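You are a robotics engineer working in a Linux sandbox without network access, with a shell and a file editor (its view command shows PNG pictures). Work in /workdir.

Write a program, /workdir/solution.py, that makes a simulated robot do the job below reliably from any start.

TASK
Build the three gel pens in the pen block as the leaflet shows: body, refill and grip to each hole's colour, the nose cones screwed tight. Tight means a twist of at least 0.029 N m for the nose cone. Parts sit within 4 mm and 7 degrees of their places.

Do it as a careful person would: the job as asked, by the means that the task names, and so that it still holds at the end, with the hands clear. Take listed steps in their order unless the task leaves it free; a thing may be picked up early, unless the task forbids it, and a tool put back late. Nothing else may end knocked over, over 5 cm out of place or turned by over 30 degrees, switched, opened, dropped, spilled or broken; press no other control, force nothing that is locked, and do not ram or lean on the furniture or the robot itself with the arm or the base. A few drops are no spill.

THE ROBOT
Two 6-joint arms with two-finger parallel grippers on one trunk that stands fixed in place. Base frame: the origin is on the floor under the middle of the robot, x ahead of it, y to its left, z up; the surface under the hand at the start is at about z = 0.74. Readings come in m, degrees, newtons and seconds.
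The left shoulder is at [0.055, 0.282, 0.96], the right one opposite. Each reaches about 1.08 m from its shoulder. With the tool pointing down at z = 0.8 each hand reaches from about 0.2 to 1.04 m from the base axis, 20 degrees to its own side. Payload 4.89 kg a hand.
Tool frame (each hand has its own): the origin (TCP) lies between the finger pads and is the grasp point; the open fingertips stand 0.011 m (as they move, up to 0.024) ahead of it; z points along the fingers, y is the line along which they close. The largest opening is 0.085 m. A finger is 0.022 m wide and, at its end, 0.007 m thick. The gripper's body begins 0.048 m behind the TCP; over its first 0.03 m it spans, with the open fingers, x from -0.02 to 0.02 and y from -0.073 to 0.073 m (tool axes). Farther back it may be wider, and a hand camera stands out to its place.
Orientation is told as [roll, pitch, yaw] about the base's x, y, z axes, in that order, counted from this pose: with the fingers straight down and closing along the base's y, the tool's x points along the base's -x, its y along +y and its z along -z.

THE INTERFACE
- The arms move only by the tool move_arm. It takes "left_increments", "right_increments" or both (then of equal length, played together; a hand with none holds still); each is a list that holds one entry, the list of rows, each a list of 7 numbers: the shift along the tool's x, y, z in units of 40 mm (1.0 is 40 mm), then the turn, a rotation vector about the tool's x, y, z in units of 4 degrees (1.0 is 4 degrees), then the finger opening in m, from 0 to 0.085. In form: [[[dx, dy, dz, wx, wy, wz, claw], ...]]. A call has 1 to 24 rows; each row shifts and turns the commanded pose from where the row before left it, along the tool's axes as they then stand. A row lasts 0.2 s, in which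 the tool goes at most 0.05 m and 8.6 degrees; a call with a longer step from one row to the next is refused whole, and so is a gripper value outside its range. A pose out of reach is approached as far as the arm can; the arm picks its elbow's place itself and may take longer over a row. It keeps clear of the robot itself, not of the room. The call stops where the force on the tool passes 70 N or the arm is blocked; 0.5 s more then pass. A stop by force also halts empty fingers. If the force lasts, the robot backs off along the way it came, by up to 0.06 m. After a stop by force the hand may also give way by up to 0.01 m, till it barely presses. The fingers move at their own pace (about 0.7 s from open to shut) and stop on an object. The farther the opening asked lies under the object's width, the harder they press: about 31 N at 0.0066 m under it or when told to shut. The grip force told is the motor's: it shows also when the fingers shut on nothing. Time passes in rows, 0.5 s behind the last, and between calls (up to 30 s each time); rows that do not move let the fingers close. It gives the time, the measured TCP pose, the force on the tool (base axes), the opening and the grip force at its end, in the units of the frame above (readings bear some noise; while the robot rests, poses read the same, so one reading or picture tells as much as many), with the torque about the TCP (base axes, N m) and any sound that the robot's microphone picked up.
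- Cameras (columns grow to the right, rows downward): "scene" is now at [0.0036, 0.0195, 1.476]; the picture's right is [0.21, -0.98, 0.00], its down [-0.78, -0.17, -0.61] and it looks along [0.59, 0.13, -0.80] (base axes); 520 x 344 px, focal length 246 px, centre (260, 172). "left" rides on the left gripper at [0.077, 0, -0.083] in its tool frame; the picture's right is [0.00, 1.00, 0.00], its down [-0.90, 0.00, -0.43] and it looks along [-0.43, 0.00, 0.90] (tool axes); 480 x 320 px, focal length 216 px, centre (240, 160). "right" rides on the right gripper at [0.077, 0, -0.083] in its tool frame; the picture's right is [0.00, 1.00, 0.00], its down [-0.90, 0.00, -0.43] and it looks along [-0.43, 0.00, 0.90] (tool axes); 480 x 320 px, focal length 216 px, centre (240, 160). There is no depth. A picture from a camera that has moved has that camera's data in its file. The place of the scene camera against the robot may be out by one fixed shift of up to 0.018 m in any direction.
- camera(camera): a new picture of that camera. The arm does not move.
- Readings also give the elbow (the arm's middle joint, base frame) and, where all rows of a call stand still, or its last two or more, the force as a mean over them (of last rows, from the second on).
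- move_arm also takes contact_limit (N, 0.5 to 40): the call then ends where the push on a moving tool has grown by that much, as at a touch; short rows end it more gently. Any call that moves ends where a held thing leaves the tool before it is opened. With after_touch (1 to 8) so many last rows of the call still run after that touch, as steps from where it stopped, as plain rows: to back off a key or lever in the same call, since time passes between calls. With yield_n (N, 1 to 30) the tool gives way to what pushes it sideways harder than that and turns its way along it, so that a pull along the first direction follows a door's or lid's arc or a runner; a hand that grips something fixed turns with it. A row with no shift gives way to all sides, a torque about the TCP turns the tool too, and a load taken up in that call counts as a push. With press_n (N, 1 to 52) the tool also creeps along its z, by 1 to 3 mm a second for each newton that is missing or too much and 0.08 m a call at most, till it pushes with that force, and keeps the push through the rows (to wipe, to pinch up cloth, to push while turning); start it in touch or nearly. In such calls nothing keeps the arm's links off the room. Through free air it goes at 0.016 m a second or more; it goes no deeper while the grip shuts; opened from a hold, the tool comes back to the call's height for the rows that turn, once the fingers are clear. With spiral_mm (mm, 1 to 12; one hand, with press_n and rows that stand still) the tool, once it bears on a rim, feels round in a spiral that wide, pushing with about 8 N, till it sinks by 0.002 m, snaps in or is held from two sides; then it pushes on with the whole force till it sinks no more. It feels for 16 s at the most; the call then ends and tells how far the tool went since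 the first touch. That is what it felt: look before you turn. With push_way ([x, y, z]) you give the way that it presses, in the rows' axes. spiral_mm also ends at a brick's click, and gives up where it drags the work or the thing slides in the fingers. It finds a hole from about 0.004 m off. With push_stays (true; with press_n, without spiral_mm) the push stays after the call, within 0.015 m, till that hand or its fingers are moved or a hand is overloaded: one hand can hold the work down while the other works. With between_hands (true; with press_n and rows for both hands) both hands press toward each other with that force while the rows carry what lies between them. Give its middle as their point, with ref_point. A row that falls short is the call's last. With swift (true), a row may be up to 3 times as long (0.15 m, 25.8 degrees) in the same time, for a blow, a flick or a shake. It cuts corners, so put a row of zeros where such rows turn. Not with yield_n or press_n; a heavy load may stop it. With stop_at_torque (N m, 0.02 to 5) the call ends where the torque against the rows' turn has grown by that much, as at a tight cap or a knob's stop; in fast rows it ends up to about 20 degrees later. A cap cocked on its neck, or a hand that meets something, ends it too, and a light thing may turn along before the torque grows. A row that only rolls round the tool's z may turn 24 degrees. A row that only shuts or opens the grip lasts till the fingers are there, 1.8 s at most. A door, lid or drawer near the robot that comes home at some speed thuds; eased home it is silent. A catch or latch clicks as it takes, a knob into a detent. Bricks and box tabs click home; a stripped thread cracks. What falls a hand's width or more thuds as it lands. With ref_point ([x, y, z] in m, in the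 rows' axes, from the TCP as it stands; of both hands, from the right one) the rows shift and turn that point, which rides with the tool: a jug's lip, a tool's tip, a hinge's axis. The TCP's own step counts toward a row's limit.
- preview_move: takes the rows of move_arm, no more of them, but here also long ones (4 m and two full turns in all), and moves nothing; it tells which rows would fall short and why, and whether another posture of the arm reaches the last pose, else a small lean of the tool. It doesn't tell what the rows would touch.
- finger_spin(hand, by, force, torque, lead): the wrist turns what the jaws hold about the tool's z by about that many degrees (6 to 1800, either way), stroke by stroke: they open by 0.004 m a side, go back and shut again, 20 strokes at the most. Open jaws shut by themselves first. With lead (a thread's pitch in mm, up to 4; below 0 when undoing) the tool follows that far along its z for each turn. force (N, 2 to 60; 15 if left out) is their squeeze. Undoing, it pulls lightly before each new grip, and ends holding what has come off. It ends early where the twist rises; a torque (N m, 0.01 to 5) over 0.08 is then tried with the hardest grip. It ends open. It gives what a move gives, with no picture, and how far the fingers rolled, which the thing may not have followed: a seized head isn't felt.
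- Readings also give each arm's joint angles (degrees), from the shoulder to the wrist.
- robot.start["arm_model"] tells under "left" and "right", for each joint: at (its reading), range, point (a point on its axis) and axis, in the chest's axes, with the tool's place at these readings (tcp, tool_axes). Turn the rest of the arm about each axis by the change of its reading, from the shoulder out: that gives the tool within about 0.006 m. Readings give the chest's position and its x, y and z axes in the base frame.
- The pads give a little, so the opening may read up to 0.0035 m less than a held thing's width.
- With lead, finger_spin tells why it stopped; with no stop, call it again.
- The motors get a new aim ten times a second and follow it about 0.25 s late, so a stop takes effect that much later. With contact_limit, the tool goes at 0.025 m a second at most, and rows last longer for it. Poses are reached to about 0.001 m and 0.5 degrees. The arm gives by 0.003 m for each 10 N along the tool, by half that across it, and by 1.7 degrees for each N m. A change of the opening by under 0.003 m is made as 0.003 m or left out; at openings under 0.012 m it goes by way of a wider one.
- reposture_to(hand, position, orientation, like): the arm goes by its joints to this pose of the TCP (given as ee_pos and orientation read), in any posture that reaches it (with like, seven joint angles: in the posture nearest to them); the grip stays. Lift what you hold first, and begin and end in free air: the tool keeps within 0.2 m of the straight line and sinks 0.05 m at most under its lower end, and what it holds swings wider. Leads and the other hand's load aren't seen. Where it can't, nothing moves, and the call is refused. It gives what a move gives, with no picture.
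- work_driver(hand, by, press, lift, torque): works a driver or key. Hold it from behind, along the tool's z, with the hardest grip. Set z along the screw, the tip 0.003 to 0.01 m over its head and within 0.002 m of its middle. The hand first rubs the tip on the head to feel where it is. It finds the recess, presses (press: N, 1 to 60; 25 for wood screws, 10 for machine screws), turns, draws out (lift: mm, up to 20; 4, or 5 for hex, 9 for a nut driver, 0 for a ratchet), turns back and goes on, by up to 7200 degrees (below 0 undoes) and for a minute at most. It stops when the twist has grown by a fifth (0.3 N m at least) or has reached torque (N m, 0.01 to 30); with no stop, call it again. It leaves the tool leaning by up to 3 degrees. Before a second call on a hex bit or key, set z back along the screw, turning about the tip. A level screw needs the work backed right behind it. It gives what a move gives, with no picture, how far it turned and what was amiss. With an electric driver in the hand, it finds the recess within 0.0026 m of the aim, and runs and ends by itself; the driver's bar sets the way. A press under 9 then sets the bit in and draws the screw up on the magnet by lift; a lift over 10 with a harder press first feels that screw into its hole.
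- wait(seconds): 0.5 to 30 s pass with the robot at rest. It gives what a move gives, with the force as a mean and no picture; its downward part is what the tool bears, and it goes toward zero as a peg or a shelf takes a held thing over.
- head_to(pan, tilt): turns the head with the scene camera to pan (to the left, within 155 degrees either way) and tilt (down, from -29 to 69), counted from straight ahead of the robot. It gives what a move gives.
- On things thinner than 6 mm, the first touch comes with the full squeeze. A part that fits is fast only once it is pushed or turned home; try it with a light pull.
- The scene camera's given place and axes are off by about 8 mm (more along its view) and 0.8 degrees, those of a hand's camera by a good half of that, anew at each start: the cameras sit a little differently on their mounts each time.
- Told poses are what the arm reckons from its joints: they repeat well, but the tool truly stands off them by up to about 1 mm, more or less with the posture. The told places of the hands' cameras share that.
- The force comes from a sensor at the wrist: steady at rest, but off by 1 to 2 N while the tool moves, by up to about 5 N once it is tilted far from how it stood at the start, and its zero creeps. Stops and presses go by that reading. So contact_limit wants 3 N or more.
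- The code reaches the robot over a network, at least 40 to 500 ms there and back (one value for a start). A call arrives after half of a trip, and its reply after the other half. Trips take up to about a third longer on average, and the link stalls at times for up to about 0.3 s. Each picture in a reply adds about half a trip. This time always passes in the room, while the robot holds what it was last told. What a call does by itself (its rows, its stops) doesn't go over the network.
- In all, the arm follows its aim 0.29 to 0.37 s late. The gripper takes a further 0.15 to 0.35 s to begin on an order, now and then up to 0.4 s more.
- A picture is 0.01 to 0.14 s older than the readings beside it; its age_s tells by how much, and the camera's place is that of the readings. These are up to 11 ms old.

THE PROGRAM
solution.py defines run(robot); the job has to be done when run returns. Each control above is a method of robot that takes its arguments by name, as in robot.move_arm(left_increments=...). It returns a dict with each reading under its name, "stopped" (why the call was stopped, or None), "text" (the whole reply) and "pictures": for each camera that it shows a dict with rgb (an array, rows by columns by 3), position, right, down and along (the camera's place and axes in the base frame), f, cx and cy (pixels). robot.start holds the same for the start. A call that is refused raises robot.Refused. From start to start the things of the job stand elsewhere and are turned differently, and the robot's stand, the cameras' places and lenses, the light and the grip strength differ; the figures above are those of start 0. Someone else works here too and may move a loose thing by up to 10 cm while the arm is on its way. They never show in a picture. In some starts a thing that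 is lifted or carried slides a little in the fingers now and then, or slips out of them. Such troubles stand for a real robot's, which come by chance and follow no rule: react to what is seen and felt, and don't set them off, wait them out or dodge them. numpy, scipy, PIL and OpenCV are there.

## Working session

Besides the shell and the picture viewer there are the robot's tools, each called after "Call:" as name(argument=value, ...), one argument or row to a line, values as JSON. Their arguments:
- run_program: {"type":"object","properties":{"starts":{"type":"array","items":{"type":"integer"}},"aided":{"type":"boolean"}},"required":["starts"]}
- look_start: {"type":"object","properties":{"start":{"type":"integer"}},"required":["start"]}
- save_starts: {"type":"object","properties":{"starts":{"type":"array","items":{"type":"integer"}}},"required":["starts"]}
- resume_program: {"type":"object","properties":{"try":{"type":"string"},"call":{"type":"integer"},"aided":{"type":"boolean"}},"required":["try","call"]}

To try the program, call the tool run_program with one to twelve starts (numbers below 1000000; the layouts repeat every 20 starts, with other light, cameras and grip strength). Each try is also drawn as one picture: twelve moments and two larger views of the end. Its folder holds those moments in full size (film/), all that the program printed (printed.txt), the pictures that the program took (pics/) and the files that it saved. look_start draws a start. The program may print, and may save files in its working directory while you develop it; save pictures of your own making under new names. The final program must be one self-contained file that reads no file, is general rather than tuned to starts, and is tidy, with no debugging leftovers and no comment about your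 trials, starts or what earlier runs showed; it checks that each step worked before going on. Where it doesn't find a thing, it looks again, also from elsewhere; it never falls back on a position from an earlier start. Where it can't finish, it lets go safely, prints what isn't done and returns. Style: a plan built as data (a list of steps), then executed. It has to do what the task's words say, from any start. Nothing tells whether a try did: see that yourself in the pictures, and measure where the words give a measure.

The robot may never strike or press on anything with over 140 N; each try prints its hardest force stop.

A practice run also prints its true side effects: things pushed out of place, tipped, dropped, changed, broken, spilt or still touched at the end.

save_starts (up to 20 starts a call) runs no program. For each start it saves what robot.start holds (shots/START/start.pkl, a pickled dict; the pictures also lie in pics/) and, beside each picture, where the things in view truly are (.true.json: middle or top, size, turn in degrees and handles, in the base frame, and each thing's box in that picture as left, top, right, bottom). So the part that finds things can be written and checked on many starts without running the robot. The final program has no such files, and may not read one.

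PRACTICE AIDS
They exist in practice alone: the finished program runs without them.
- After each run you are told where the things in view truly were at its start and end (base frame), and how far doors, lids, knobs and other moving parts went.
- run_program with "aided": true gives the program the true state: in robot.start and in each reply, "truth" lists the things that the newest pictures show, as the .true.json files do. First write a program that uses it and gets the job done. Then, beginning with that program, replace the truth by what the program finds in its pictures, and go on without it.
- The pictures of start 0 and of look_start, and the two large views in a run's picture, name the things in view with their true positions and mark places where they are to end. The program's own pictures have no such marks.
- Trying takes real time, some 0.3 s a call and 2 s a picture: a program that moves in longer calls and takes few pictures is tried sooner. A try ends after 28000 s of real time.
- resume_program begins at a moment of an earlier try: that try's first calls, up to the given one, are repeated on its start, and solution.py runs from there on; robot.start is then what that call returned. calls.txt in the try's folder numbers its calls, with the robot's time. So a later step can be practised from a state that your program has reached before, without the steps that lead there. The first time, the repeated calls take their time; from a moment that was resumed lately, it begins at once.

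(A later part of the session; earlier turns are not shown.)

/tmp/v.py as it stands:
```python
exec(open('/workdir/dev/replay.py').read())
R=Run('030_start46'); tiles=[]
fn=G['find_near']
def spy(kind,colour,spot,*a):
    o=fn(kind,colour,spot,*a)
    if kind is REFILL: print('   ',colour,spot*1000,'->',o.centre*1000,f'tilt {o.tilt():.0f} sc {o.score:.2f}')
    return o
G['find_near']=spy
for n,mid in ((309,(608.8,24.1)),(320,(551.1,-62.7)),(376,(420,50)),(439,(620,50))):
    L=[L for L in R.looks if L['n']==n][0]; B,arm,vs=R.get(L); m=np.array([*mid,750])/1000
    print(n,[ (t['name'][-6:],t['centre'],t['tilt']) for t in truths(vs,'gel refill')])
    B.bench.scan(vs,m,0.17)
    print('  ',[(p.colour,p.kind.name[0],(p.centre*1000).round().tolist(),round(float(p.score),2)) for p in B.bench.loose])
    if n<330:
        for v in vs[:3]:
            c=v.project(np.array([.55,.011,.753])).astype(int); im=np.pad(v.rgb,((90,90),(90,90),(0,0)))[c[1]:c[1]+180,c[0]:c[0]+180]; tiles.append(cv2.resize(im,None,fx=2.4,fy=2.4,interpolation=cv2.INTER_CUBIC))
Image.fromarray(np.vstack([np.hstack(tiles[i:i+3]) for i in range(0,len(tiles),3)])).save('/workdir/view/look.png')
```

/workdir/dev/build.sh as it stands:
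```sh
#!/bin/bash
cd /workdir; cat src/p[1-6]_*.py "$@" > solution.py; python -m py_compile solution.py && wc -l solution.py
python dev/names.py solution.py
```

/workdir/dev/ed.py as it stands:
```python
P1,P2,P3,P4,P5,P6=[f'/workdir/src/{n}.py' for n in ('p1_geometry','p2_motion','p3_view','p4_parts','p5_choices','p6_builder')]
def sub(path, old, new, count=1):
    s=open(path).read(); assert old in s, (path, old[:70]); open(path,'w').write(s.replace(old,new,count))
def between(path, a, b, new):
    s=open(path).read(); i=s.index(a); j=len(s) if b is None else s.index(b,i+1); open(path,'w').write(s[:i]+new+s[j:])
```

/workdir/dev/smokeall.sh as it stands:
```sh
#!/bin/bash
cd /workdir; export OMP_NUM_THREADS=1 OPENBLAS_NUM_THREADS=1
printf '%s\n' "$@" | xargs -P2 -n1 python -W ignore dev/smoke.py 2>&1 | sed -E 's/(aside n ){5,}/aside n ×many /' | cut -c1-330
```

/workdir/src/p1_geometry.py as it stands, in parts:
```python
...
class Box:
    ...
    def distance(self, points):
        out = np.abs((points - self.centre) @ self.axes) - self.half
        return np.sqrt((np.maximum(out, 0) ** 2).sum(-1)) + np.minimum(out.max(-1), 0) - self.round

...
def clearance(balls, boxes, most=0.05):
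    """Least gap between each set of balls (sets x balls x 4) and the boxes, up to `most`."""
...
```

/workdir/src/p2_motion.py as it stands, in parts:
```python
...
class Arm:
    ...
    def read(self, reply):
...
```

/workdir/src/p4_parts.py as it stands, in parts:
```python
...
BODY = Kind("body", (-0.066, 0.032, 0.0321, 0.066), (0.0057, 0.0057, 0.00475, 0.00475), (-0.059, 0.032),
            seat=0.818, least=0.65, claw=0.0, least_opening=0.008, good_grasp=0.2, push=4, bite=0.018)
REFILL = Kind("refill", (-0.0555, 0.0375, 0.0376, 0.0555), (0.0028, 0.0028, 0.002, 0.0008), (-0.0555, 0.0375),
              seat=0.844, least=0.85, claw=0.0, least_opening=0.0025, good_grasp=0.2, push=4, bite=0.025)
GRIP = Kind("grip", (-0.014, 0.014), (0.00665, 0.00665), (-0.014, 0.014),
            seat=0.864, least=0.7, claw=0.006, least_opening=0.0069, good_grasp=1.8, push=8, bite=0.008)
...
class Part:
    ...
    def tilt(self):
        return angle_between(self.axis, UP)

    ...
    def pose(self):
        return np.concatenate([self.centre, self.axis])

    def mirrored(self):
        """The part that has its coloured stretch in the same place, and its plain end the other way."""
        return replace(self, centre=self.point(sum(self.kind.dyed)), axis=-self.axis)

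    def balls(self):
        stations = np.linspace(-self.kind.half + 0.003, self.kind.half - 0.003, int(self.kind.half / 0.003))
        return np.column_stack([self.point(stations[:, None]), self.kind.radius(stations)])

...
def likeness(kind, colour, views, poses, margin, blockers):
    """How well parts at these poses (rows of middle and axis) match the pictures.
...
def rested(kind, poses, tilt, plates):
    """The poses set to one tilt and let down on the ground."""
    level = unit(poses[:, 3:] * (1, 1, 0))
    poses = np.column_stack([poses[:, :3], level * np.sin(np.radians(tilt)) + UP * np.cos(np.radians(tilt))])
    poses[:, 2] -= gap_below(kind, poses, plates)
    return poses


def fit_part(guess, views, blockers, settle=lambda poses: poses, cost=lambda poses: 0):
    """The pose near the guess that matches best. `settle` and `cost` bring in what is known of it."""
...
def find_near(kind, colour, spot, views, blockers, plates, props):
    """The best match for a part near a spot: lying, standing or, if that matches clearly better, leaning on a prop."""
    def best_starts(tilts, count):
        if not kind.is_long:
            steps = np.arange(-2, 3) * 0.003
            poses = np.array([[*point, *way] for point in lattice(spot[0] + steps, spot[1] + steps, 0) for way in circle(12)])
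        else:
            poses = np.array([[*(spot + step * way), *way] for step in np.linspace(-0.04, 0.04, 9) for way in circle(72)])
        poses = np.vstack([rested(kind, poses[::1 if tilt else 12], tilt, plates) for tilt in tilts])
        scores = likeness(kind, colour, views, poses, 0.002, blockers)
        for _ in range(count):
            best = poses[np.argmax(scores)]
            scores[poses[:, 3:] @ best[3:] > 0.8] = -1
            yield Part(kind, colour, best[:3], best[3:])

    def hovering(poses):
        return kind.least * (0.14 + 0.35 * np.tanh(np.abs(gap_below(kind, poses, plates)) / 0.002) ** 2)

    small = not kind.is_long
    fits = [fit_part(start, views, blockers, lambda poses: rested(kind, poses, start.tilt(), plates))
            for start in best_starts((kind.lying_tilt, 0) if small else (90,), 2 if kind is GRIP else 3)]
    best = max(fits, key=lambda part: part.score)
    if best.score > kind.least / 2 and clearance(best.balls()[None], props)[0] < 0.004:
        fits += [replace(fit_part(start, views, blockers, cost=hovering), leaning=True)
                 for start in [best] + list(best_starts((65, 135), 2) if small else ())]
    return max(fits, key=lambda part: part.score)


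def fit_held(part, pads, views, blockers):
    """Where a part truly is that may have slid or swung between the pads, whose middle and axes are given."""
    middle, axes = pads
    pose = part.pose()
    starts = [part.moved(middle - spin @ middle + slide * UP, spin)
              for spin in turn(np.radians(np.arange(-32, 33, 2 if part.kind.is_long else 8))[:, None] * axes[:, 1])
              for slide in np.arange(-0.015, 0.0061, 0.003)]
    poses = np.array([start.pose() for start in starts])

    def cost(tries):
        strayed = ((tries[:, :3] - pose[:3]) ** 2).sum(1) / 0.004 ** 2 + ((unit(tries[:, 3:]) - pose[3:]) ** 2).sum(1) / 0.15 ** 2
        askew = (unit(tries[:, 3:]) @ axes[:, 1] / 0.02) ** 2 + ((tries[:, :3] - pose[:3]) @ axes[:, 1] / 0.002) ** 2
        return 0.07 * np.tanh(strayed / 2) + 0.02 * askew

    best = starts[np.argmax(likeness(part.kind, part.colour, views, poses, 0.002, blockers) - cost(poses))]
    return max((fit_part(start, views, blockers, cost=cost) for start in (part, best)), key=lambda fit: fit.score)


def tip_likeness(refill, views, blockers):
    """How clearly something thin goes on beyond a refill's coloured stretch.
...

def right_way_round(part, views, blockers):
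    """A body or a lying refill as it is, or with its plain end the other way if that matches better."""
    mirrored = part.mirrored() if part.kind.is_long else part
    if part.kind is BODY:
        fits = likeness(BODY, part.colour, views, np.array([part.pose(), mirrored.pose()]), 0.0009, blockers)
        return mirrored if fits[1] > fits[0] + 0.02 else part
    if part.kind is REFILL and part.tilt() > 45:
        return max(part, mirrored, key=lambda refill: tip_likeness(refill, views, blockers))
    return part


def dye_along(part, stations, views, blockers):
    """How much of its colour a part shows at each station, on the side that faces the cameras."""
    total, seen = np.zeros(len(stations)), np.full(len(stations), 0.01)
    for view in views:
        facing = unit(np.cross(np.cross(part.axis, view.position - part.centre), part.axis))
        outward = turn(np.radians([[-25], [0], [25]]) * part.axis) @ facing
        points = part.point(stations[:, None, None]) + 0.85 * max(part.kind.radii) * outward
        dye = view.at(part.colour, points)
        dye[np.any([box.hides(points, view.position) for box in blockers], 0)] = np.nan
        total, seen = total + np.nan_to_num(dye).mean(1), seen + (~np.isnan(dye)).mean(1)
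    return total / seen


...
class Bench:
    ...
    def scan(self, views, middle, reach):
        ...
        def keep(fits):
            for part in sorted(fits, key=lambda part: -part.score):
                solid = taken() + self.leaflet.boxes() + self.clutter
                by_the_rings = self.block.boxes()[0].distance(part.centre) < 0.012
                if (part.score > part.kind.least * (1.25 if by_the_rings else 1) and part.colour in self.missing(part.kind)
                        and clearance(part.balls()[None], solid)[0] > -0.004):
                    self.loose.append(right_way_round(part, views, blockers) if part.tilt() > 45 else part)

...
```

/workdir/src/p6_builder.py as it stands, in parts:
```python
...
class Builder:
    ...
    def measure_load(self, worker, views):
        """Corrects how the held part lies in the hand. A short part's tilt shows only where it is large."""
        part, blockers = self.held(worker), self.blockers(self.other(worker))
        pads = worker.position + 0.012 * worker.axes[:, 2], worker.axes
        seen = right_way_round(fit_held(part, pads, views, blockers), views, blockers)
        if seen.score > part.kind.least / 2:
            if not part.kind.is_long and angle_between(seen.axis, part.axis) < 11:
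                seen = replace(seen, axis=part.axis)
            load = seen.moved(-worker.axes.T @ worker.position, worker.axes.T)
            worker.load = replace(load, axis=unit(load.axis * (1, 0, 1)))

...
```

View /workdir/view/look.png

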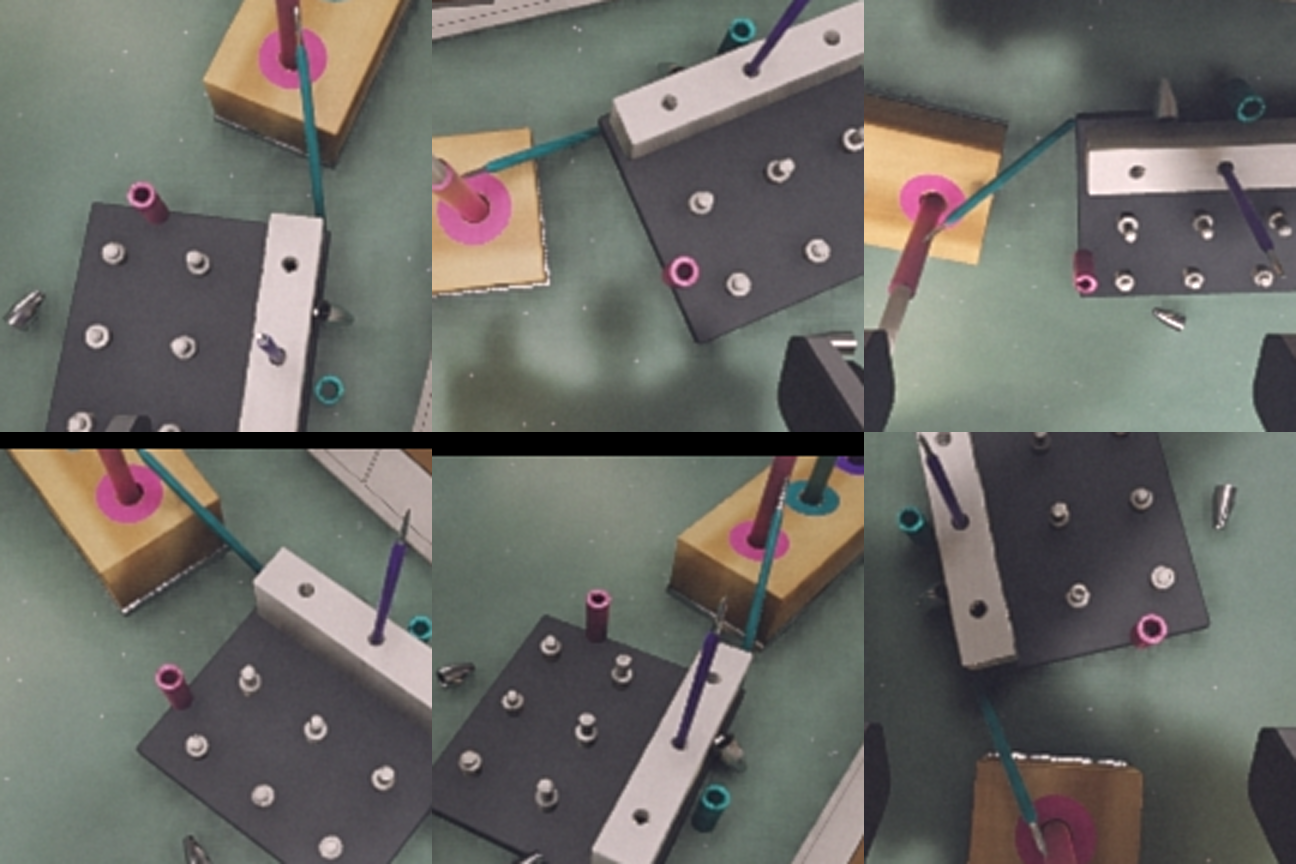

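```bash
cd /workdir; export OMP_NUM_THREADS=1 OPENBLAS_NUM_THREADS=1; python3 - <<'E'
exec(open('/workdir/dev/ed.py').read())
between(P4,'''    small = not kind.is_long
    fits = [fit_part''','''def fit_held''','''    fits = [fit_part(start, views, blockers, lambda poses: rested(kind, poses, start.tilt(), plates))
            for start in best_starts((90,) if kind.is_long else (kind.lying_tilt, 0), 2 if kind is GRIP else 3)]
    best = max(fits, key=lambda part: part.score)
    starts = []
    if best.score > kind.least / 2 and clearance(best.balls()[None], props)[0] < 0.004:
        starts += [best] + list(() if kind.is_long else best_starts((65, 135), 2))
    if kind.is_long and best.score < 1.2 * kind.least and min(box.distance(spot) for box in props) < kind.half:
        starts += best_starts((30, 45, 60, 75), 2)
    fits += [replace(fit_part(start, views, blockers, cost=hovering), leaning=True) for start in starts]
    return max(fits, key=lambda part: part.score)


''')
between(P4,'def right_way_round(','def dye_along(','''def right_way_round(part, views, blockers):
    """A body or a refill as it is, or with its plain end the other way if that matches better."""
    if part.kind is REFILL:
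        return max(part, part.mirrored(), key=lambda refill: tip_likeness(refill, views, blockers))
    fits = likeness(BODY, part.colour, views, np.array([part.pose(), part.mirrored().pose()]), 0.0009, blockers)
    return part.mirrored() if fits[1] > fits[0] + 0.02 else part


''')
sub(P4,'''                    self.loose.append(right_way_round(part, views, blockers) if part.tilt() > 45 else part)''',
'''                    either_way = part.kind.is_long and part.tilt() > 15
                    self.loose.append(right_way_round(part, views, blockers) if either_way else part)''')
sub(P6,'''        seen = right_way_round(fit_held(part, pads, views, blockers), views, blockers)
''','''        seen = fit_held(part, pads, views, blockers)
        if part.kind is BODY:
            seen = right_way_round(seen, views, blockers)
''')
E
time python3 /tmp/v.py | cut -c1-330
```

```text
309 [('refill', [0.595, 0.054, 0.781], 44), ('refill', [0.599, -0.059, 0.808], 0), ('refill', [0.577, 0.094, 0.844], 1)]
    teal [626.8 -75.4 747. ] -> [617.9 -54.8 790.3] tilt 28 sc 0.31
    teal [604.3  29.6 747. ] -> [594.1  55.1 782.4] tilt 43 sc 1.10
   [('purple', 'g', [498.0, -166.0, 747.0], 1.7), (None, 'n', [457.0, -56.0, 745.0], 0.71), (None, 'n', [563.0, -148.0, 745.0], 0.49), ('purple', 'r', [600.0, -59.0, 808.0], 1.08), ('teal', 'r', [594.0, 55.0, 782.0], 1.1), ('pink', 'g', [517.0, 8.0, 764.0], 1.55), ('teal', 'g', [624.0, -73.0, 756.0], 1.03), (None, 'n', [625.0, -
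320 [('refill', [0.595, 0.054, 0.781], 44), ('refill', [0.599, -0.059, 0.808], 0), ('refill', [0.577, 0.094, 0.844], 1)]
    teal [629.1 -72.2 747. ] -> [617.8 -69.  779. ] tilt 48 sc 0.35
    teal [604.1  32.8 747. ] -> [593.8  55.9 783.1] tilt 43 sc 1.03
   [('purple', 'r', [599.0, -59.0, 808.0], 1.16), ('pink', 'g', [516.0, 8.0, 764.0], 1.64), ('teal', 'g', [627.0, -70.0, 754.0], 1.09), ('purple', 'g', [497.0, -166.0, 747.0], 1.72), (None, 'n', [457.0, -56.0, 745.0], 0.73), (None, 'n', [559.0, -145.0, 752.0], 0.55)]
376 [('refill', [0.577, 0.094, 0.844], 1), ('refill', [0.595, 0.054, 0.781], 44), ('refill', [0.599, -0.059, 0.808], 0)]
    teal [593.   63.  788.1] -> [593.6  54.7 782.7] tilt 43 sc 0.88
    teal [593.   83.  788.1] -> [589.9  54.8 786.8] tilt 51 sc 0.47
   [('purple', 'g', [497.0, -166.0, 747.0], 1.72), (None, 'n', [560.0, -145.0, 752.0], 0.56), ('purple', 'r', [599.0, -59.0, 808.0], 1.07), ('teal', 'g', [627.0, -70.0, 754.0], 1.36), (None, 'n', [626.0, -32.0, 752.0], 0.38), ('pink', 'g', [517.0, 9.0, 764.0], 1.47), (None, 'n', [457.0, -56.0, 745.0], 0.73)]
439 [('refill', [0.595, 0.054, 0.781], 44), ('refill', [0.599, -0.059, 0.808], 0), ('refill', [0.577, 0.094, 0.844], 1)]
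    teal [603.  28. 747.] -> [594.1  55.2 782.2] tilt 43 sc 1.14
    teal [625.5 -74.5 747. ] -> [615.3 -69.3 788.3] tilt 32 sc 0.36
   [('purple', 'g', [498.0, -166.0, 747.0], 1.68), (None, 'n', [457.0, -56.0, 745.0], 0.75), (None, 'n', [558.0, -145.0, 753.0], 0.52), ('purple', 'r', [600.0, -59.0, 808.0], 1.05), ('teal', 'r', [594.0, 55.0, 782.0], 1.14), ('pink', 'g', [516.0, 8.0, 764.0], 1.43), ('teal', 'g', [627.0, -70.0, 754.0], 1.05), (None, 'n', [626.0,
real	0m53.479s
user	0m53.343s
sys	0m0.545s
```

```bash
cd /workdir; export OMP_NUM_THREADS=1 OPENBLAS_NUM_THREADS=1; dev/build.sh; awk 'length>130{print FILENAME": "FNR": "length}' src/*.py; cat src/p1_geometry.py src/p2_motion.py
```

```text
2084 solution.py
unused: []
src/p4_parts.py: 122: 133
src/p4_parts.py: 360: 135
src/p6_builder.py: 81: 136
src/p6_builder.py: 159: 133
src/p6_builder.py: 533: 132
src/p6_builder.py: 570: 135
"""Builds three gel pens in the pen block: bodies, then refills, then grips, then nose cones."""
from dataclasses import dataclass, replace
from itertools import chain, pairwise, permutations, product

import cv2
import numpy as np
from scipy import ndimage, optimize
from scipy.sparse.csgraph import dijkstra
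from scipy.spatial.transform import Rotation

UP = np.array([0.0, 0.0, 1.0])
FLIP = np.diag([-1.0, 1.0, -1.0])
TABLE = 0.74


class Trouble(Exception):
    """A step cannot go on as it was planned."""


class Lost(Trouble):
    """A part is nowhere to be found, so that trying again is of no use."""


# ---------------------------------------------------------------- geometry

def unit(v):
    v = np.asarray(v, float)
    return v / np.maximum(np.linalg.norm(v, axis=-1, keepdims=True), 1e-12)


def dist(a, b):
    return float(np.linalg.norm(np.subtract(a, b)))


def flat_dist(a, b):
    return dist(a[:2], b[:2])


def columns(rows):
    return [np.array(column) for column in zip(*rows)]


def at_height(point, z):
    return np.array([point[0], point[1], z])


def heading(degrees):
    return np.array([np.cos(np.radians(degrees)), np.sin(np.radians(degrees)), 0.0])


def bearing(v):
    return float(np.degrees(np.arctan2(v[1], v[0])))


def angle_between(a, b):
    return float(np.degrees(np.arccos(np.clip(unit(a) @ unit(b), -1, 1))))


def turn(vector):
    return Rotation.from_rotvec(vector).as_matrix()


def turn_of(matrix):
    return Rotation.from_matrix(matrix).as_rotvec()


def yawed(degrees):
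    return turn(UP * np.radians(degrees))


def attitude(yaw, pitch=0.0, roll=0.0):
    """Tool axes. With pitch below 0 the fingers point toward yaw and the camera hangs low."""
    return Rotation.from_euler("xyz", [roll, pitch, yaw], degrees=True).as_matrix() @ FLIP


def frame_along(axis):
    """Axes whose z is the given one and whose y is level."""
    z = unit(axis)
    y = np.cross(UP, z)
    y = unit(y) if np.linalg.norm(y) > 1e-6 else np.array([0.0, 1.0, 0.0])
    return np.column_stack([np.cross(y, z), y, z])


@dataclass
class Box:
    """A box with rounded edges; with no width it is a rod with round ends."""
    centre: np.ndarray
    axes: np.ndarray
    half: np.ndarray
    round: float = 0.0

    def moved(self, position, axes):
        return Box(position + axes @ self.centre, axes @ self.axes, self.half, self.round)

    def distance(self, points):
        out = np.abs((points - self.centre) @ self.axes) - self.half
        return np.sqrt((np.maximum(out, 0) ** 2).sum(-1)) + np.minimum(out.max(-1), 0) - self.round

    def hides(self, points, eye):
        """Whether the box stands between each point and the eye."""
        local = (points - self.centre) @ self.axes
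        way = (eye - self.centre) @ self.axes - local + 1e-9
        middle, span = -local / way, (self.half + self.round - 0.0007) / np.abs(way)
        return (middle + span).min(-1) > np.maximum((middle - span).max(-1), 0)

    def corners(self):
        signs = np.array(list(product((-1, 1), repeat=3)))
        return self.centre + (signs * (self.half + self.round)) @ self.axes.T

    def balls(self, pitch):
        """Rows of x, y, z, radius that trace the surface."""
        lines = [np.linspace(-h, h, int(np.ceil(2 * h / pitch)) + 1) for h in self.half]
        grid = np.array(list(product(*lines)))
        grid = grid[(np.abs(grid) >= self.half - 1e-9).any(1)]
        return np.column_stack([self.centre + grid @ self.axes.T, np.full(len(grid), self.round)])


def slab(low, high, rounding=0.0):
    low, high = np.array(low, float), np.array(high, float)
    return Box((low + high) / 2, np.eye(3), np.abs(high - low) / 2 - rounding, rounding)


def rod(a, b, radius):
    a, b = np.array(a, float), np.array(b, float)
    return Box((a + b) / 2, frame_along(b - a), np.array([0, 0, dist(a, b) / 2]), radius)


def clearance(balls, boxes, most=0.05):
    """Least gap between each set of balls (sets x balls x 4) and the boxes, up to `most`."""
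    points, radii = balls[..., :3].reshape(-1, 3), balls[..., 3].ravel()
    gaps = np.full(len(points), most)
    for box in boxes:
        reach = np.linalg.norm(box.half) + box.round + most
        near = np.flatnonzero(((points - box.centre) ** 2).sum(1) < (reach + radii) ** 2)
        gaps[near] = np.minimum(gaps[near], box.distance(points[near]) - radii[near])
    return gaps.reshape(balls.shape[:-1]).min(-1)


def climb(score, start, spread, rounds=12, crowd=100):
    """Cross-entropy search for the best of `score`, which rates many rows at once."""
    dice = np.random.default_rng(0)
    middle, shape = np.array(start, float), np.diag(spread)
    for _ in range(rounds):
        tries = middle + dice.standard_normal((crowd, len(middle))) @ shape.T
        tries[0] = middle
        best = tries[np.argsort(-score(tries))[:crowd // 7]]
        scatter = (best - middle).T @ (best - middle) / len(best)
        middle, shape = best.mean(0), np.linalg.cholesky(0.75 * scatter + 0.25 * shape @ shape.T)
    return middle, float(score(middle[None])[0])


# ---------------------------------------------------------------- the hand and the arm

PAD_HALF_WIDTH = 0.011
PAD_LENGTH = 0.0375
CAMERA_AT = np.array([0.077, 0.0, -0.083])
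CAMERA_ALONG = unit([-0.43, 0.0, 0.90])
WIDE = 0.085


def fingertip(opening):
    """How far the fingertips stand ahead of the TCP; they swing on a link."""
    return float(np.sqrt(0.0575 ** 2 - (opening / 2 - 0.0057) ** 2) - 0.033)


def hand_shape(opening):
    """The gripper in tool axes, as pairs of a box and the room to leave round it."""
    gap, tip = opening / 2, fingertip(opening)
    shape = [(rod((0, 0, -0.098), (0, 0, -0.15), 0.04), 0.008),
             (slab((-0.021, -0.04, -0.1), (0.021, 0.04, -0.048), 0.008), 0.005),
             (slab(CAMERA_AT + (-0.02, -0.017, -0.03), CAMERA_AT + (0.026, 0.017, 0.007), 0.006), 0.006),
             (rod((0.03, 0, -0.11), CAMERA_AT + (0, 0, -0.015), 0.008), 0.006)]
    for side in (-1, 1):
        knuckle = (0, side * (gap + 0.025), tip - 0.051)
        elbow = (0, side * (0.055 + 0.18 * gap), -0.064 - 0.5 * gap)
        shape += [(slab((-0.011, side * gap, tip - PAD_LENGTH), (0.011, side * (gap + 0.0075), tip)), 0.0),
                  (slab((-0.011, side * gap, tip - 0.05), (0.011, side * (gap + 0.0135), tip - 0.009)), 0.0005),
                  (slab((-0.0195, side * gap, tip - 0.066), (0.0195, side * (gap + 0.016), tip - 0.049), 0.004), 0.002)]
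        for a, b, width in ((knuckle, (0, side * (gap + 0.009), tip - 0.022), 0.005), (knuckle, elbow, 0.013),
                            (elbow, (0, side * 0.03, -0.083), 0.008),
                            ((0, side * (gap + 0.007), tip - 0.058), (0, side * 0.013, -0.077), 0.013)):
            link = rod(a, b, 0.007)
            shape.append((replace(link, half=link.half + (0, width, 0)), 0.003))
    return shape


def hand_balls(opening):
    return np.vstack([box.balls(0.008 if room < 0.002 else 0.014) + (0, 0, 0, room)
                      for box, room in hand_shape(opening)])


class Chain:
    """Forward and inverse kinematics of one arm, for many poses at once."""

    def __init__(self, model, chest, chest_axes):
        used = [i for i, (low, high) in enumerate(model["range"]) if high > low]
        self.used = used
        self.at = np.radians(model["at"])[used]
        self.limits = np.radians(model["range"])[used]
        self.axes = unit(np.array(model["axis"])[used] @ chest_axes)
        self.points = chest + np.array(model["point"])[used] @ chest_axes
        self.tcp = chest + np.array(model["tcp"]) @ chest_axes
        self.tool = Rotation.from_matrix((np.array(model["tool_axes"]) @ chest_axes).T).as_matrix()
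        # At zero readings the upper arm, the forearm and the first wrist link lie in one known plane.
        _, _, joints, axes = self.forward(np.zeros((1, 6)))
        joints, axes = joints[0], axes[0]
        self.base, self.signs = joints[0], np.sign([axes[0, 2], axes[4, 0]])
        self.upper, self.fore = joints[2, 2] - joints[1, 2], joints[3, 2] - joints[2, 2]
        self.link, self.offset = joints[5, 0] - joints[3, 0], joints[4, 1] - joints[0, 1]
        self.hand = float((self.tcp - self.points[4]) @ self.tool[:, 2])

    def forward(self, q):
        """TCP, tool axes, and a point and the axis of each joint."""
        spin, shift = np.tile(np.eye(3), (len(q), 1, 1)), np.zeros((len(q), 3))
        joints, axes = [], []
        for i, (point, axis) in enumerate(zip(self.points, self.axes)):
            joints.append(spin @ point + shift)
            axes.append(spin @ axis)
            spin = spin @ turn((q[:, i] - self.at[i])[:, None] * axis)
            shift = joints[-1] - spin @ point
        return spin @ self.tcp + shift, spin @ self.tool, np.stack(joints, 1), np.stack(axes, 1)

    def inverse(self, positions, axes):
        """Joint angles with the elbow up, and the degrees left till a joint ends or the arm meets itself."""
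        along = axes[:, :, 2]
        wrist = positions - self.hand * along - self.base
        radius = np.sqrt(np.maximum(wrist[:, 0] ** 2 + wrist[:, 1] ** 2 - self.offset ** 2, 1e-9))
        pan = np.arctan2(wrist[:, 1], wrist[:, 0]) - np.arctan2(self.offset, radius)
        ahead = along[:, 0] * np.cos(pan) + along[:, 1] * np.sin(pan)
        aside = along[:, 1] * np.cos(pan) - along[:, 0] * np.sin(pan)
        rise = np.arctan2(ahead, -along[:, 2])
        out, high = radius - self.link * np.cos(rise), wrist[:, 2] - self.link * np.sin(rise)
        cosine = (out ** 2 + high ** 2 - self.upper ** 2 - self.fore ** 2) / (2 * self.upper * self.fore)
        elbow = np.arccos(np.clip(cosine, -1, 1))
        lift = np.arctan2(out, high) - np.arctan2(self.fore * np.sin(elbow), self.upper + self.fore * np.cos(elbow))
        q = np.column_stack([pan * self.signs[0], lift, elbow, lift + elbow + rise,
                             np.pi / 2 + self.signs[1] * np.arcsin(np.clip(aside, -1, 1)), np.zeros(len(pan))])
        _, reached, joints, joint_axes = self.forward(q)
        q[:, 5] = np.arctan2((np.cross(reached[:, :, 0], axes[:, :, 0]) * joint_axes[:, 5]).sum(1),
                             (reached[:, :, 0] * axes[:, :, 0]).sum(1))
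        spare = np.minimum(q - self.limits[:, 0], self.limits[:, 1] - q)
        spare[:, 2] = np.minimum(np.minimum(np.radians(159), np.radians(113) + 0.4 * q[:, 3]) - elbow, elbow - np.radians(14))
        spare[:, 4] = np.minimum(np.radians(145) - q[:, 4], q[:, 4] - np.radians(20))
        forearm, camera = joints[:, 3] - joints[:, 2], positions + axes @ CAMERA_AT - joints[:, 2]
        nearest = forearm * np.clip((camera * forearm).sum(1, keepdims=True) / self.fore ** 2, 0, 1)
        return q, np.degrees(np.minimum(spare.min(1), 10 * (np.linalg.norm(camera - nearest, axis=1) - 0.095)))

    def links(self, q):
        """The arm's links as (one end, other end, radius), the hand left out."""
        tcp, tool, joints, axes = self.forward(q)
        inward = axes[:, 1] * np.sign(self.offset)
        elbow, wrist = joints[:, 2], joints[:, 4]
        return [(joints[:, 1], elbow + 0.138 * inward, 0.068), (elbow + 0.15 * inward, elbow, 0.068),
                (elbow, joints[:, 3], 0.05), (joints[:, 3] - 0.03 * inward, wrist + 0.025 * inward, 0.05),
                (wrist - 0.025 * self.signs[1] * axes[:, 4], tcp - self.hand * tool[:, :, 2], 0.048),
                (tcp - (self.hand + 0.025) * tool[:, :, 2], tcp - 0.15 * tool[:, :, 2], 0.046)]


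OUT_OF_REACH = "out of reach"


class Arm:
    """One arm: its readings, its commanded pose and its moves.

    Poses are kept in the frame of the work; `bias` is what this arm's readings are off by."""

    def __init__(self, robot, name):
        start = robot.start
        self.robot, self.name = robot, name
        self.side = 1 if name == "left" else -1
        self.chain = Chain(start["arm_model"][name], np.array(start["chest position"]), np.array(start["chest axes"]))
        self.bias = np.zeros(3)
        self.load, self.least_opening = None, 0.0
        self.read(start)
        self.aim, self.aim_axes, self.claw = self.position, self.axes, min(self.opening, WIDE)

    def read(self, reply):
        def value(key):
            return np.array(reply[f"{self.name}_{key}"], float)
        roll, pitch, yaw = value("orientation")
        self.position, self.axes = value("ee_pos") - self.bias, attitude(yaw, pitch, roll)
        self.opening, self.squeeze = float(value("opening")), float(value("grasp_force"))
        self.force, self.moment = value("ft_force"), value("moment")
        self.q = np.radians(value("joint angles"))[self.chain.used]

    def is_empty(self):
        """Whether the fingers have closed too far for their load; a soft one may give, but still pushes back."""
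        return self.opening < self.least_opening and (self.claw == 0 or self.squeeze < 3)

    def add_bias(self, change):
        self.bias, self.position, self.aim = self.bias + change, self.position - change, self.aim - change

    def rest_here(self, reply):
        """Takes the measured pose as the commanded one."""
        self.read(reply)
        self.aim, self.aim_axes = self.position, self.axes

    def play(self, rows, **options):
        reply = self.robot.move_arm(**{f"{self.name}_increments": [rows]}, **options)
        self.read(reply)
        return reply

    def set_claw(self, opening):
        self.claw = float(opening)
        self.play([[0.0] * 6 + [self.claw]])

    def follow(self, positions, axes, speed=0.22, **options):
        """Goes through the poses in straight lines. Tells why it stopped, or None."""
        rows, at, at_axes = [], self.aim, self.aim_axes
        for position, goal_axes in zip(positions, axes):
            spin = turn_of(at_axes.T @ goal_axes)
            count = int(max(dist(position, at) / (0.2 * speed), np.linalg.norm(spin) / np.radians(8.4))) + 1
            for done in range(count):
                shift = (at_axes @ turn(spin * done / count)).T @ (position - at) / count
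                rows.append([*map(float, shift / 0.04), *map(float, np.degrees(spin) / count / 4), self.claw])
            at, at_axes = position, goal_axes
        for first in range(0, len(rows), 24):
            reply = self.play(rows[first:first + 24], **options)
            self.rest_here(reply)
            if reply["stopped"] or OUT_OF_REACH in reply["text"]:
                return reply["stopped"] or OUT_OF_REACH
        share = 0 if "contact_limit" in options else 0.5
        self.aim = at + share * (self.position - at)
        self.aim_axes = at_axes @ turn(share * turn_of(at_axes.T @ self.axes))
        return None

    def line(self, position, axes=None, speed=0.08, **options):
        """Goes straight to a pose that is near in attitude. Tells why it stopped, or None."""
        return self.follow([position], [self.aim_axes if axes is None else axes], speed, **options)

    def leg(self, start, goal):
        """Poses on a straight line; the hand turns the way that its joints allow."""
        q = self.chain.inverse(np.array([start[0], goal[0]]), np.array([start[1], goal[1]]))[0]
        rough = self.chain.forward(np.linspace(q[0], q[1], 9))[1]
        swing = np.linalg.norm(turn_of(rough[:-1].transpose(0, 2, 1) @ rough[1:]), axis=1).sum()
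        share = np.linspace(0, 1, int(max(dist(start[0], goal[0]) / 0.025, swing / np.radians(6.4))) + 4)[1:, None]
        share = (share + share ** 2 * (3 - 2 * share)) / 2
        axes = self.chain.forward(q[0] + share * (q[1] - q[0]))[1]
        axes = axes @ turn(share * turn_of(axes[-1].T @ goal[1]))
        return start[0] + share * (goal[0] - start[0]), axes

    def shape(self, position=None, axes=None, opening=None):
        """The whole arm as boxes."""
        if position is None:
            position, axes, opening = self.position, self.axes, self.opening
        q = self.chain.inverse(position[None], axes[None])[0]
        return ([box.moved(position, axes) for box, _ in hand_shape(opening)]
                + [rod(a[0], b[0], radius) for a, b, radius in self.chain.links(q)])

    def room(self, positions, axes, opening, boxes, load=None):
        """For each pose the gap to the boxes (below 0 out of reach) and the degrees left in the joints."""
        q, spare = self.chain.inverse(positions, axes)
        gaps = np.full(len(q), -1.0)
        local = hand_balls(opening)
        if load is not None:
            local = np.vstack([local, load.balls()])
        for chunk in np.array_split(np.flatnonzero(spare > -3), len(q) // 200 + 1):
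            if not len(chunk):
                continue
            centres = [positions[chunk, None] + local[:, :3] @ axes[chunk].transpose(0, 2, 1)]
            radii = [local[:, 3]]
            for a, b, radius in self.chain.links(q[chunk]):
                share = np.linspace(0, 1, int(dist(a[0], b[0]) / 0.04) + 2)[:, None]
                centres.append(a[:, None] + share * (b - a)[:, None])
                radii.append(np.full(len(share), radius + 0.015))
            centres = np.concatenate(centres, 1)
            radii = np.broadcast_to(np.concatenate(radii)[:, None], (*centres.shape[:2], 1))
            gaps[chunk] = clearance(np.concatenate([centres, radii], 2), boxes)
        return gaps, spare

    def home(self):
        return np.array([0.38, 0.42 * self.side, TABLE + 0.3]), attitude(-10 * self.side)

    def parked_shape(self):
        return self.shape(*self.home(), WIDE)

    def waypoints(self, ends):
        """Poses to go by: above and behind both ends, and strewn between them and the arm's home."""
        dice = np.random.default_rng(0)
        q = self.chain.inverse(*columns([*ends, self.home()]))[0]
        positions, axes = self.chain.forward(dice.dirichlet((0.7,) * 3, 50) @ q + dice.normal(0, 0.15, (50, 6)))[:2]
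        near = [(at + step * way, turned) for at, turned in ends for step in (0.04, 0.1, 0.18)
                for way in (UP, -turned[:, 2], unit(at_height(self.chain.base, at[2] + 0.2) - at))]
        return near + list(zip(positions + dice.uniform(0, 0.12, (50, 1)) * UP, axes)) + [self.home()]

    def route(self, position, axes, boxes, berth):
        """The quickest way to a pose that gives the boxes a berth, as a list of legs, or None."""
        ends = [(self.aim, self.aim_axes), (position, axes)]
        opening = self.opening if self.load is not None else self.claw
        end_gaps, end_spare = self.room(*columns(ends), opening, boxes, self.load)

        def are_clear(points, turns):
            gaps, spare = self.room(points, turns, opening, boxes, self.load)
            wanted = np.min([gap - 0.002 + 0.12 * np.linalg.norm(points - end[0], axis=1) for gap, end in zip(end_gaps, ends)], 0)
            return (gaps >= np.minimum(wanted, berth)) & (spare > min(end_spare[0] - 0.5, 1.5))

        def clear_leg(start, goal):
            leg = self.leg(start, goal)
            smooth = np.abs(np.diff(self.chain.inverse(*leg)[0], axis=0)).max() < np.radians(20)
            return leg if smooth and all(are_clear(leg[0][i::3], leg[1][i::3]).all() for i in (1, 0, 2)) else None

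        if end_gaps[1] < -0.003:
            return None
        legs = {(0, 1): clear_leg(*ends)}
        if legs[0, 1]:
            return [legs[0, 1]]
        others = self.waypoints(ends)
        stops = ends + [stop for stop, clear in zip(others, are_clear(*columns(others))) if clear]
        points, wrists = columns(stops)[0], self.chain.inverse(*columns(stops))[0][:, 3:]
        seconds = 1.5 + np.hypot(np.linalg.norm(points - points[:, None], axis=2) / 0.125,
                                 np.linalg.norm(wrists - wrists[:, None], axis=2) / 0.6)
        while len(legs) < 250:
            onward, path = dijkstra(seconds, indices=1, return_predecessors=True)[1], [0]
            if onward[0] < 0:
                break
            while path[-1] != 1:
                path.append(onward[path[-1]])
            for a, b in pairwise(path):
                if (a, b) not in legs:
                    legs[a, b] = clear_leg(stops[a], stops[b])
                if legs[a, b] is None:
                    seconds[a, b] = seconds[b, a] = np.inf
                    break
            else:
                return [legs[pair] for pair in pairwise(path)]
        return None
```

```bash
cd /workdir; sed -n '136,330p' src/p3_view.py; dev/smokeall.sh 20 21
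```

```text
    def boxes(self):
        return [box.moved(at_height(self.pose, 0), turn(self.pose[2] * UP)) for box in self.local_boxes()]

    def place(self, local, poses=None):
        poses = self.pose if poses is None else poses
        return local @ np.swapaxes(turn(poses[..., 2:] * UP), -1, -2) + (poses * (1, 1, 0))[..., None, :]

    def middle(self):
        return at_height(self.pose, self.top)

    def cues(self, margin):
        """Rows of a map, points where it is high, points where it is low, and a weight."""
        raise NotImplementedError

    def score(self, views, poses, margin):
        total = np.zeros(len(poses))
        pairs = [(name, self.place(high, poses), self.place(low, poses), weight)
                 for name, high, low, weight in self.cues(margin)]
        if self.half is not None:
            out = np.repeat(np.round(circle(4)), 8, 0)
            edge = (out + np.cross(UP, out) * np.tile(np.linspace(-0.85, 0.85, 8), 4)[:, None]) * (*self.half, 0)
            outer, inner = self.place(edge + margin * out, poses), self.place(edge - margin * out, poses)
        for view in views:
            rim = []
            if self.half is not None:
                facing = ((view.position - outer) * (outer - inner)).sum(-1, keepdims=True) > 0
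                level = np.where(facing, TABLE, self.top) * UP
                rim = [(name, outer + level, inner + level, weight) for name, weight in self.rim_cues]
            for name, high, low, weight in pairs + rim:
                step = np.nan_to_num(view.at(name, high) - view.at(name, low))
                total += weight * np.tanh(step * (3 if name == "light" else 1)).mean(1)
        return total / len(views)

    def search(self, views, middle, reach):
        """Tries the likely yaws at each spot within reach that is not bare mat. Gives the best pose and its score."""
        steps = np.arange(-reach, reach + 0.001, 0.012)
        spots = lattice(middle[0] + steps, middle[1] + steps, self.top + 0.005)
        bare = np.mean([np.nan_to_num(view.at("mat", spots[:, None] + 0.025 * circle(6)), nan=0.8).mean(1) for view in views], 0)
        spots = spots[(bare < max(0.7, bare.min() + 0.01)) & (spots[:, 0] > 0.3)]
        yaws = np.degrees(self.pose[2]) + np.arange(-48, 49, 12) if self.seen_close else self.yaws
        poses = np.array([[x, y, np.radians(yaw)] for x, y, _ in spots for yaw in yaws])
        scores = np.concatenate([self.score(views, chunk, 0.009) for chunk in np.array_split(poses, len(poses) // 2000 + 1)])
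        starts = []
        for _ in range(1 if self.seen_close else 3):
            starts.append(poses[np.argmax(scores)])
            scores[(np.abs(poses - starts[-1]) < (0.02, 0.02, 0.5)).all(1)] = -np.inf
        if np.ptp(yaws) > 180:
            starts.append(starts[0] + (0, 0, np.pi))
        return max((self.refined(views, start) for start in starts), key=lambda fit: fit[1])

    def refined(self, views, pose):
        """The best pose near the given one, and its score."""
        first = pose
        for margin in (0.007, 0.003):
            pose, score = climb(lambda x: self.score(views, x, margin) - 50 * ((x - first)[:, :2] ** 2).sum(1), pose,
                                (margin / 2, margin / 2, margin * 8), rounds=7, crowd=60)
        return pose, score


def dot_cue(name, spots, margin, radius, drop):
    """Small things that stand out from the plate around them."""
    ring = circle(4) @ yawed(45)
    high = spots[:, None] + ring * max(radius - margin, 0)
    low = spots[:, None] + ring * (radius + margin + drop / 2) - drop * UP
    return name, high.reshape(-1, 3), low.reshape(-1, 3), 1.0


class Block(Stand):
    name, least, sure = "pen block", 0.65, 1.0
    half, top, yaws = (0.086, 0.0385), BLOCK_TOP, range(0, 180, 12)
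    rim_cues = (("mat", 0.5), ("wood", -0.5))
    spots = lattice((-HOLE_PITCH, 0, HOLE_PITCH), (0,), BLOCK_TOP)

    def cues(self, margin):
        inner = (self.spots[:, None] + circle(12) * max(RING_RADIUS - margin, 0.012)).reshape(-1, 3)
        outer = (self.spots[:, None] + circle(12) * (RING_RADIUS + margin)).reshape(-1, 3)
        return [("vivid", inner, outer, 1.0), ("wood", outer, inner, 1.0)]

    def marks(self, hole):
        """Flat boxes over what could be taken for a part: the ring round one hole, and the three holes."""
        return [Box(spot, yawed(np.degrees(self.pose[2]) + yaw), np.array([1, 1, 0]) * (0.0155 if i == hole else 0.006))
                for i, spot in enumerate(self.place(self.spots)) for yaw in (0, 45)]

    def holes(self, views):
        """Which hole has which colour."""
        rings = self.place((self.spots[:, None] + circle(12) * 0.013).reshape(-1, 3)).reshape(3, -1, 3)
        shares = {name: sum(np.nan_to_num(view.at(name, rings)).sum(1) for view in views) for name in COLOURS}
        order = max(permutations(COLOURS), key=lambda names: sum(shares[name][i] for i, name in enumerate(names)))
        return {name: i for i, name in enumerate(order)}

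    def fit_rings(self, views, calibrate=False):
        """Fits the pose to the rings' edges, and with `calibrate` the camera's mount too.

        Tells how much of the rings' edges lies where it should in the picture that fits worst."""
        outline = (self.spots[:, None] + circle(48) * RING_RADIUS).reshape(-1, 3)
        eye = views[0].eye
        first = np.concatenate([self.pose, [0.0], eye.lens] if calibrate else [self.pose, [0.0]])
        leeway = np.array([1, 1, 1, 0.02 if calibrate else 0.0003] + [0.004] * 3 + [0.008] * 3)[:len(first)]

        def pixels(view, x):
            view.settle(x[4:] if calibrate else None)
            return view.project(self.place(outline, x[:3]) + x[3] * UP).reshape(3, -1, 2)

        def misfit(x):
            rows = [((pixels(view, x) - edge) * out).sum(-1)[good] for view, (edge, out, good) in zip(views, seen)]
            return np.concatenate(rows + [2 * (x - first) / leeway])

        x = first
        for reach in (10, 5, 3) if calibrate else (4, 3):
            steps, seen = np.arange(-reach, reach + 0.1, 0.25), []
            for view in views:
                ring = pixels(view, x)
                out = unit((np.roll(ring, -1, 1) - np.roll(ring, 1, 1))[..., ::-1] * (1, -1))
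                out *= np.sign((out * (ring - ring.mean(1, keepdims=True))).sum(-1, keepdims=True))
                line, across = ring[..., None, :] + out[..., None, :] * steps[:, None], out[..., None, :]
                rise = np.nan_to_num(sample(view.maps["yellow"], line + across) - sample(view.maps["yellow"], line - across))
                weight = np.maximum(rise - 0.6 * rise.max(-1, keepdims=True), 0) + 1e-9
                edge = ring + out * (weight @ steps / weight.sum(-1))[..., None]
                seen.append((edge, out, (rise.max(-1) > 0.07) & (sample(view.maps["wood"], edge + 3 * out) > 0.2)))
            x = optimize.least_squares(misfit, x, loss="soft_l1", f_scale=0.5, x_scale=0.002).x
        shares = []
        for view, (edge, out, good) in zip(views, seen):
            ring = pixels(view, x)
            shown = ~np.isnan(sample(view.blind, ring))
            fitting = good & (np.abs(((ring - edge) * out).sum(-1)) < 0.8)
            shares.append((fitting.sum() + 3) / (0.7 * good.sum() + 0.3 * shown.sum() + 3))
        self.pose = x[:3]
        if calibrate:
            eye.lens = x[4:]
            eye.arm.add_bias(x[3] * UP)
        for view in views:
            view.settle()
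        return min(shares)


class Board(Stand):
    name, half = "parts board", (0.075, 0.0675)
    pegs = np.vstack([lattice(ROW, (-0.048,), 0.762), lattice(ROW, (0.0,), 0.767)])
    sockets = lattice(ROW, (0.049,), 0.753)

    def local_boxes(self):
        boxes = super().local_boxes() + [slab((-0.0685, 0.036, PLATE_TOP), (0.0685, 0.062, 0.78))]
        for peg in self.pegs:
            boxes += [rod(at_height(peg, PLATE_TOP), at_height(peg, PLATE_TOP + 0.002), 0.0064),
                      rod(at_height(peg, PLATE_TOP), peg - 0.003 * UP, 0.0046)]
        return boxes

    def cues(self, margin):
        xs = np.linspace(-0.06, 0.06, 8)
        return [dot_cue("light", self.pegs * (1, 1, 0) + 0.756 * UP, margin, 0.006, 0.002),
                ("light", lattice(xs, (0.04, 0.058), 0.78), lattice(xs, (0.015, -0.024), PLATE_TOP), 1.0),
                ("mat", lattice(xs, (0.062 + margin,), 0.78), lattice(xs, (0.062 - margin,), 0.78), 0.5)]


class Rest(Stand):
    name, least, sure = "pen rest", 0.9, 1.3
    half = (0.08, 0.0675)
    posts = lattice((-0.047, 0.022), np.concatenate([ROW - 0.009, ROW + 0.009]), 0.764)
    cradles = lattice((0.0,), ROW, 0.766)

    def local_boxes(self):
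        return super().local_boxes() + [slab((x - 0.005, y - 0.013, PLATE_TOP), (x + 0.005, y + 0.013, 0.764))
                                        for x in (-0.047, 0.022) for y in ROW]

    def cues(self, margin):
        xs, lanes = np.linspace(-0.04, 0.015, 5), (-0.0225, 0.0225, 0.0225)
        return [("vivid", lattice(xs, ROW, 0.766), lattice(xs, lanes, 0.755), 1.0),
                ("light", lattice((0.045, 0.06), ROW, 0.766), lattice((0.045, 0.06), lanes, 0.755), 0.7),
                ("light", self.posts, self.posts + (0.006 + margin, 0, -0.006), 0.3)]


class Leaflet(Stand):
    """Its pose is the middle of its foot; it leans back along its x."""
    name, least, sure = "leaflet", 0.8, 0.0
    top, yaws = TABLE, range(-48, 49, 6)

    def local_boxes(self):
        sheet = rod(TABLE * UP, TABLE * UP + LEAFLET_LEAN, 0.004 if self.seen_close else 0.025)
        return [replace(sheet, half=sheet.half + (0, LEAFLET_HALF + 0.008, 0)),
                slab((0.1, -LEAFLET_HALF, TABLE), (0.2, LEAFLET_HALF, 0.9)),
                slab((-0.003, -LEAFLET_HALF - 0.018, TABLE), (0.21, LEAFLET_HALF + 0.018, TABLE + 0.004))]

    def cues(self, margin):
        foot, slope = lattice((0,), np.linspace(-0.2, 0.2, 20), TABLE), unit(LEAFLET_LEAN) * margin
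        sides = np.array([(0, y, TABLE) + share * LEAFLET_LEAN for y in (-LEAFLET_HALF, LEAFLET_HALF)
                          for share in np.linspace(0.05, 0.95, 10)])
        out, before = np.sign(sides) * (0, margin, 0), foot - (margin, 0, 0)
        return [("mat", before, foot + slope, 1.0), ("light", foot + slope, before, 1.0),
                ("light", sides - out, sides + out, 1.0),
                ("light", foot + LEAFLET_LEAN - slope, foot + LEAFLET_LEAN + slope, 0.3)]
21 t 428 calls 138 pics 42 cpu 32  | Traceback (most recent call last): /   File "src", line 1900, in mount /   File "src", line 1144, in refill_inverted /   File "src", line 1007, in dye_along / AttributeError: 'types.SimpleNamespace' object has no attribute 'position'
20 t 463 calls 145 pics 42 cpu 36  | Traceback (most recent call last): /   File "src", line 1900, in mount /   File "src", line 1144, in refill_inverted /   File "src", line 1007, in dye_along / AttributeError: 'types.SimpleNamespace' object has no attribute 'position'
```

```bash
cd /workdir; grep -n "shows" dev/smoke.py | head -3; awk 'length>120' src/*.py | wc -l; awk 'length>120{print FILENAME":"FNR": "$0}' src/*.py
```

```text
43:            K.block.found=K.leaflet.seen_close=True; K.shows=lambda *a:True; K.grip_rise=lambda *a:0; K.follow=lambda *a:0; K.scan=lambda *a,**k:None
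32
src/p1_geometry.py:242:         spare[:, 2] = np.minimum(np.minimum(np.radians(159), np.radians(113) + 0.4 * q[:, 3]) - elbow, elbow - np.radians(14))
src/p2_motion.py:138:             wanted = np.min([gap - 0.002 + 0.12 * np.linalg.norm(points - end[0], axis=1) for gap, end in zip(end_gaps, ends)], 0)
src/p3_view.py:174:         bare = np.mean([np.nan_to_num(view.at("mat", spots[:, None] + 0.025 * circle(6)), nan=0.8).mean(1) for view in views], 0)
src/p3_view.py:178:         scores = np.concatenate([self.score(views, chunk, 0.009) for chunk in np.array_split(poses, len(poses) // 2000 + 1)])
src/p3_view.py:252:                 rise = np.nan_to_num(sample(view.maps["yellow"], line + across) - sample(view.maps["yellow"], line - across))
src/p4_parts.py:83:             return [rod(self.point(-0.0065), self.point(-0.0035), 0.0066), rod(self.point(0), self.point(0.008), 0.0045)]
src/p4_parts.py:96:     rows += [(station, side * np.pi / 2, 0, 0.006) for station in np.arange(high + 0.003, kind.half, 0.005) for side in (-1, 1)]
src/p4_parts.py:116:         weight = (length * np.where(end, np.linalg.norm(normal, axis=-1, keepdims=True), np.sqrt(1.000001 - slant ** 2)))[..., 0]
src/p4_parts.py:122:         inner, outer, middle, around = sample(view.maps[evidence], np.stack([edge - step, edge + step, core, edge + step + 2 * out]))
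src/p4_parts.py:183:             poses = np.array([[*point, *way] for point in lattice(spot[0] + steps, spot[1] + steps, 0) for way in circle(12)])
src/p4_parts.py:185:             poses = np.array([[*(spot + step * way), *way] for step in np.linspace(-0.04, 0.04, 9) for way in circle(72)])
src/p4_parts.py:218:         strayed = ((tries[:, :3] - pose[:3]) ** 2).sum(1) / 0.004 ** 2 + ((unit(tries[:, 3:]) - pose[3:]) ** 2).sum(1) / 0.15 ** 2
src/p4_parts.py:316:         return [box for stand in (self.block, self.board, self.rest, self.leaflet) for box in stand.boxes()] + self.clutter
src/p4_parts.py:345:         labels, _ = ndimage.label(ndimage.binary_opening(sample(np.float32(strange), view.project(spots)) > 0.5, iterations=4))
src/p4_parts.py:348:             self.clutter.append(Box(at_height(middle, TABLE), yawed(yaw), np.array([size[0] / 2, size[1] / 2, 0.05]), 0.008))
src/p4_parts.py:360:             pose, score = max((pose, score + 0.05 + 0.1 * stand.seen_close), stand.search(views, before, 0.12), key=lambda fit: fit[1])
src/p4_parts.py:372:             return [np.concatenate([spot, sign * way]) for spot in self.rest.place(self.rest.cradles) for sign in (1, -1)]
src/p4_parts.py:405:         return [colour for colour in wanted if colour not in known] if kind.dyed else [None] * (len(wanted) - len(known))
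src/p4_parts.py:419:                 if (part.score > part.kind.least * (1.25 if by_the_rings else 1) and part.colour in self.missing(part.kind)
src/p4_parts.py:437:                 keep([find_near(kind, colour, spot, views, blockers, plates, self.stands() + taken()) for spot in spots])
src/p5_choices.py:188:                      for bottom, lift, opening in ((deepest(load), 0, width + 0.012), (deepest(load), 0.06, width + 0.012),
src/p6_builder.py:81:                 positions, axes, sights, costs = viewpoints(arm, marks, distance * stretch, place, slant, self.obstacles(arm), blockers)
src/p6_builder.py:159:         near = [stand for stand in (bench.board, bench.rest, bench.block) if flat_dist(stand.pose, middle) < min(reach + 0.08, 0.14)]
src/p6_builder.py:173:         return sorted((part for part in self.bench.loose if part.kind is kind and part.colour in (colour, None)), key=drawback)
src/p6_builder.py:271:         """Lays what the arm holds on a bare piece of the table, if possible so that it can go onto its pen from there."""
src/p6_builder.py:295:         if arm.line(position + 0.008 * UP, speed=0.02, contact_limit=4) or arm.line(position, speed=0.008, contact_limit=3):
src/p6_builder.py:487:             print(f"The {colour} refill's tip is too faint to see; it lies nowhere else, so it is taken to be in its body.")
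src/p6_builder.py:533:         merit = min(ease(*worker.room(positions[swing] + lift * UP, axes[swing], SCREW_OPENING, boxes)).min() for lift in (0, 0.03))
src/p6_builder.py:569:         """Turns the nose cone, then sets the open hand upright again. Tells how far it went and whether it met the torque."""
src/p6_builder.py:570:         reply = self.robot.finger_spin(hand=worker.name, by=float(degrees), force=30, torque=torque, lead=0.1 if degrees > 0 else -0.1)
src/p6_builder.py:623: PLAN += [step for colour in COLOURS for step in (Step(f"put a nose cone on the {colour} pen", "mount", (CONE, colour), colour, 6),
src/p6_builder.py:624:                                                  Step(f"screw the {colour} pen's nose cone tight", "screw", (colour,), colour))]
```

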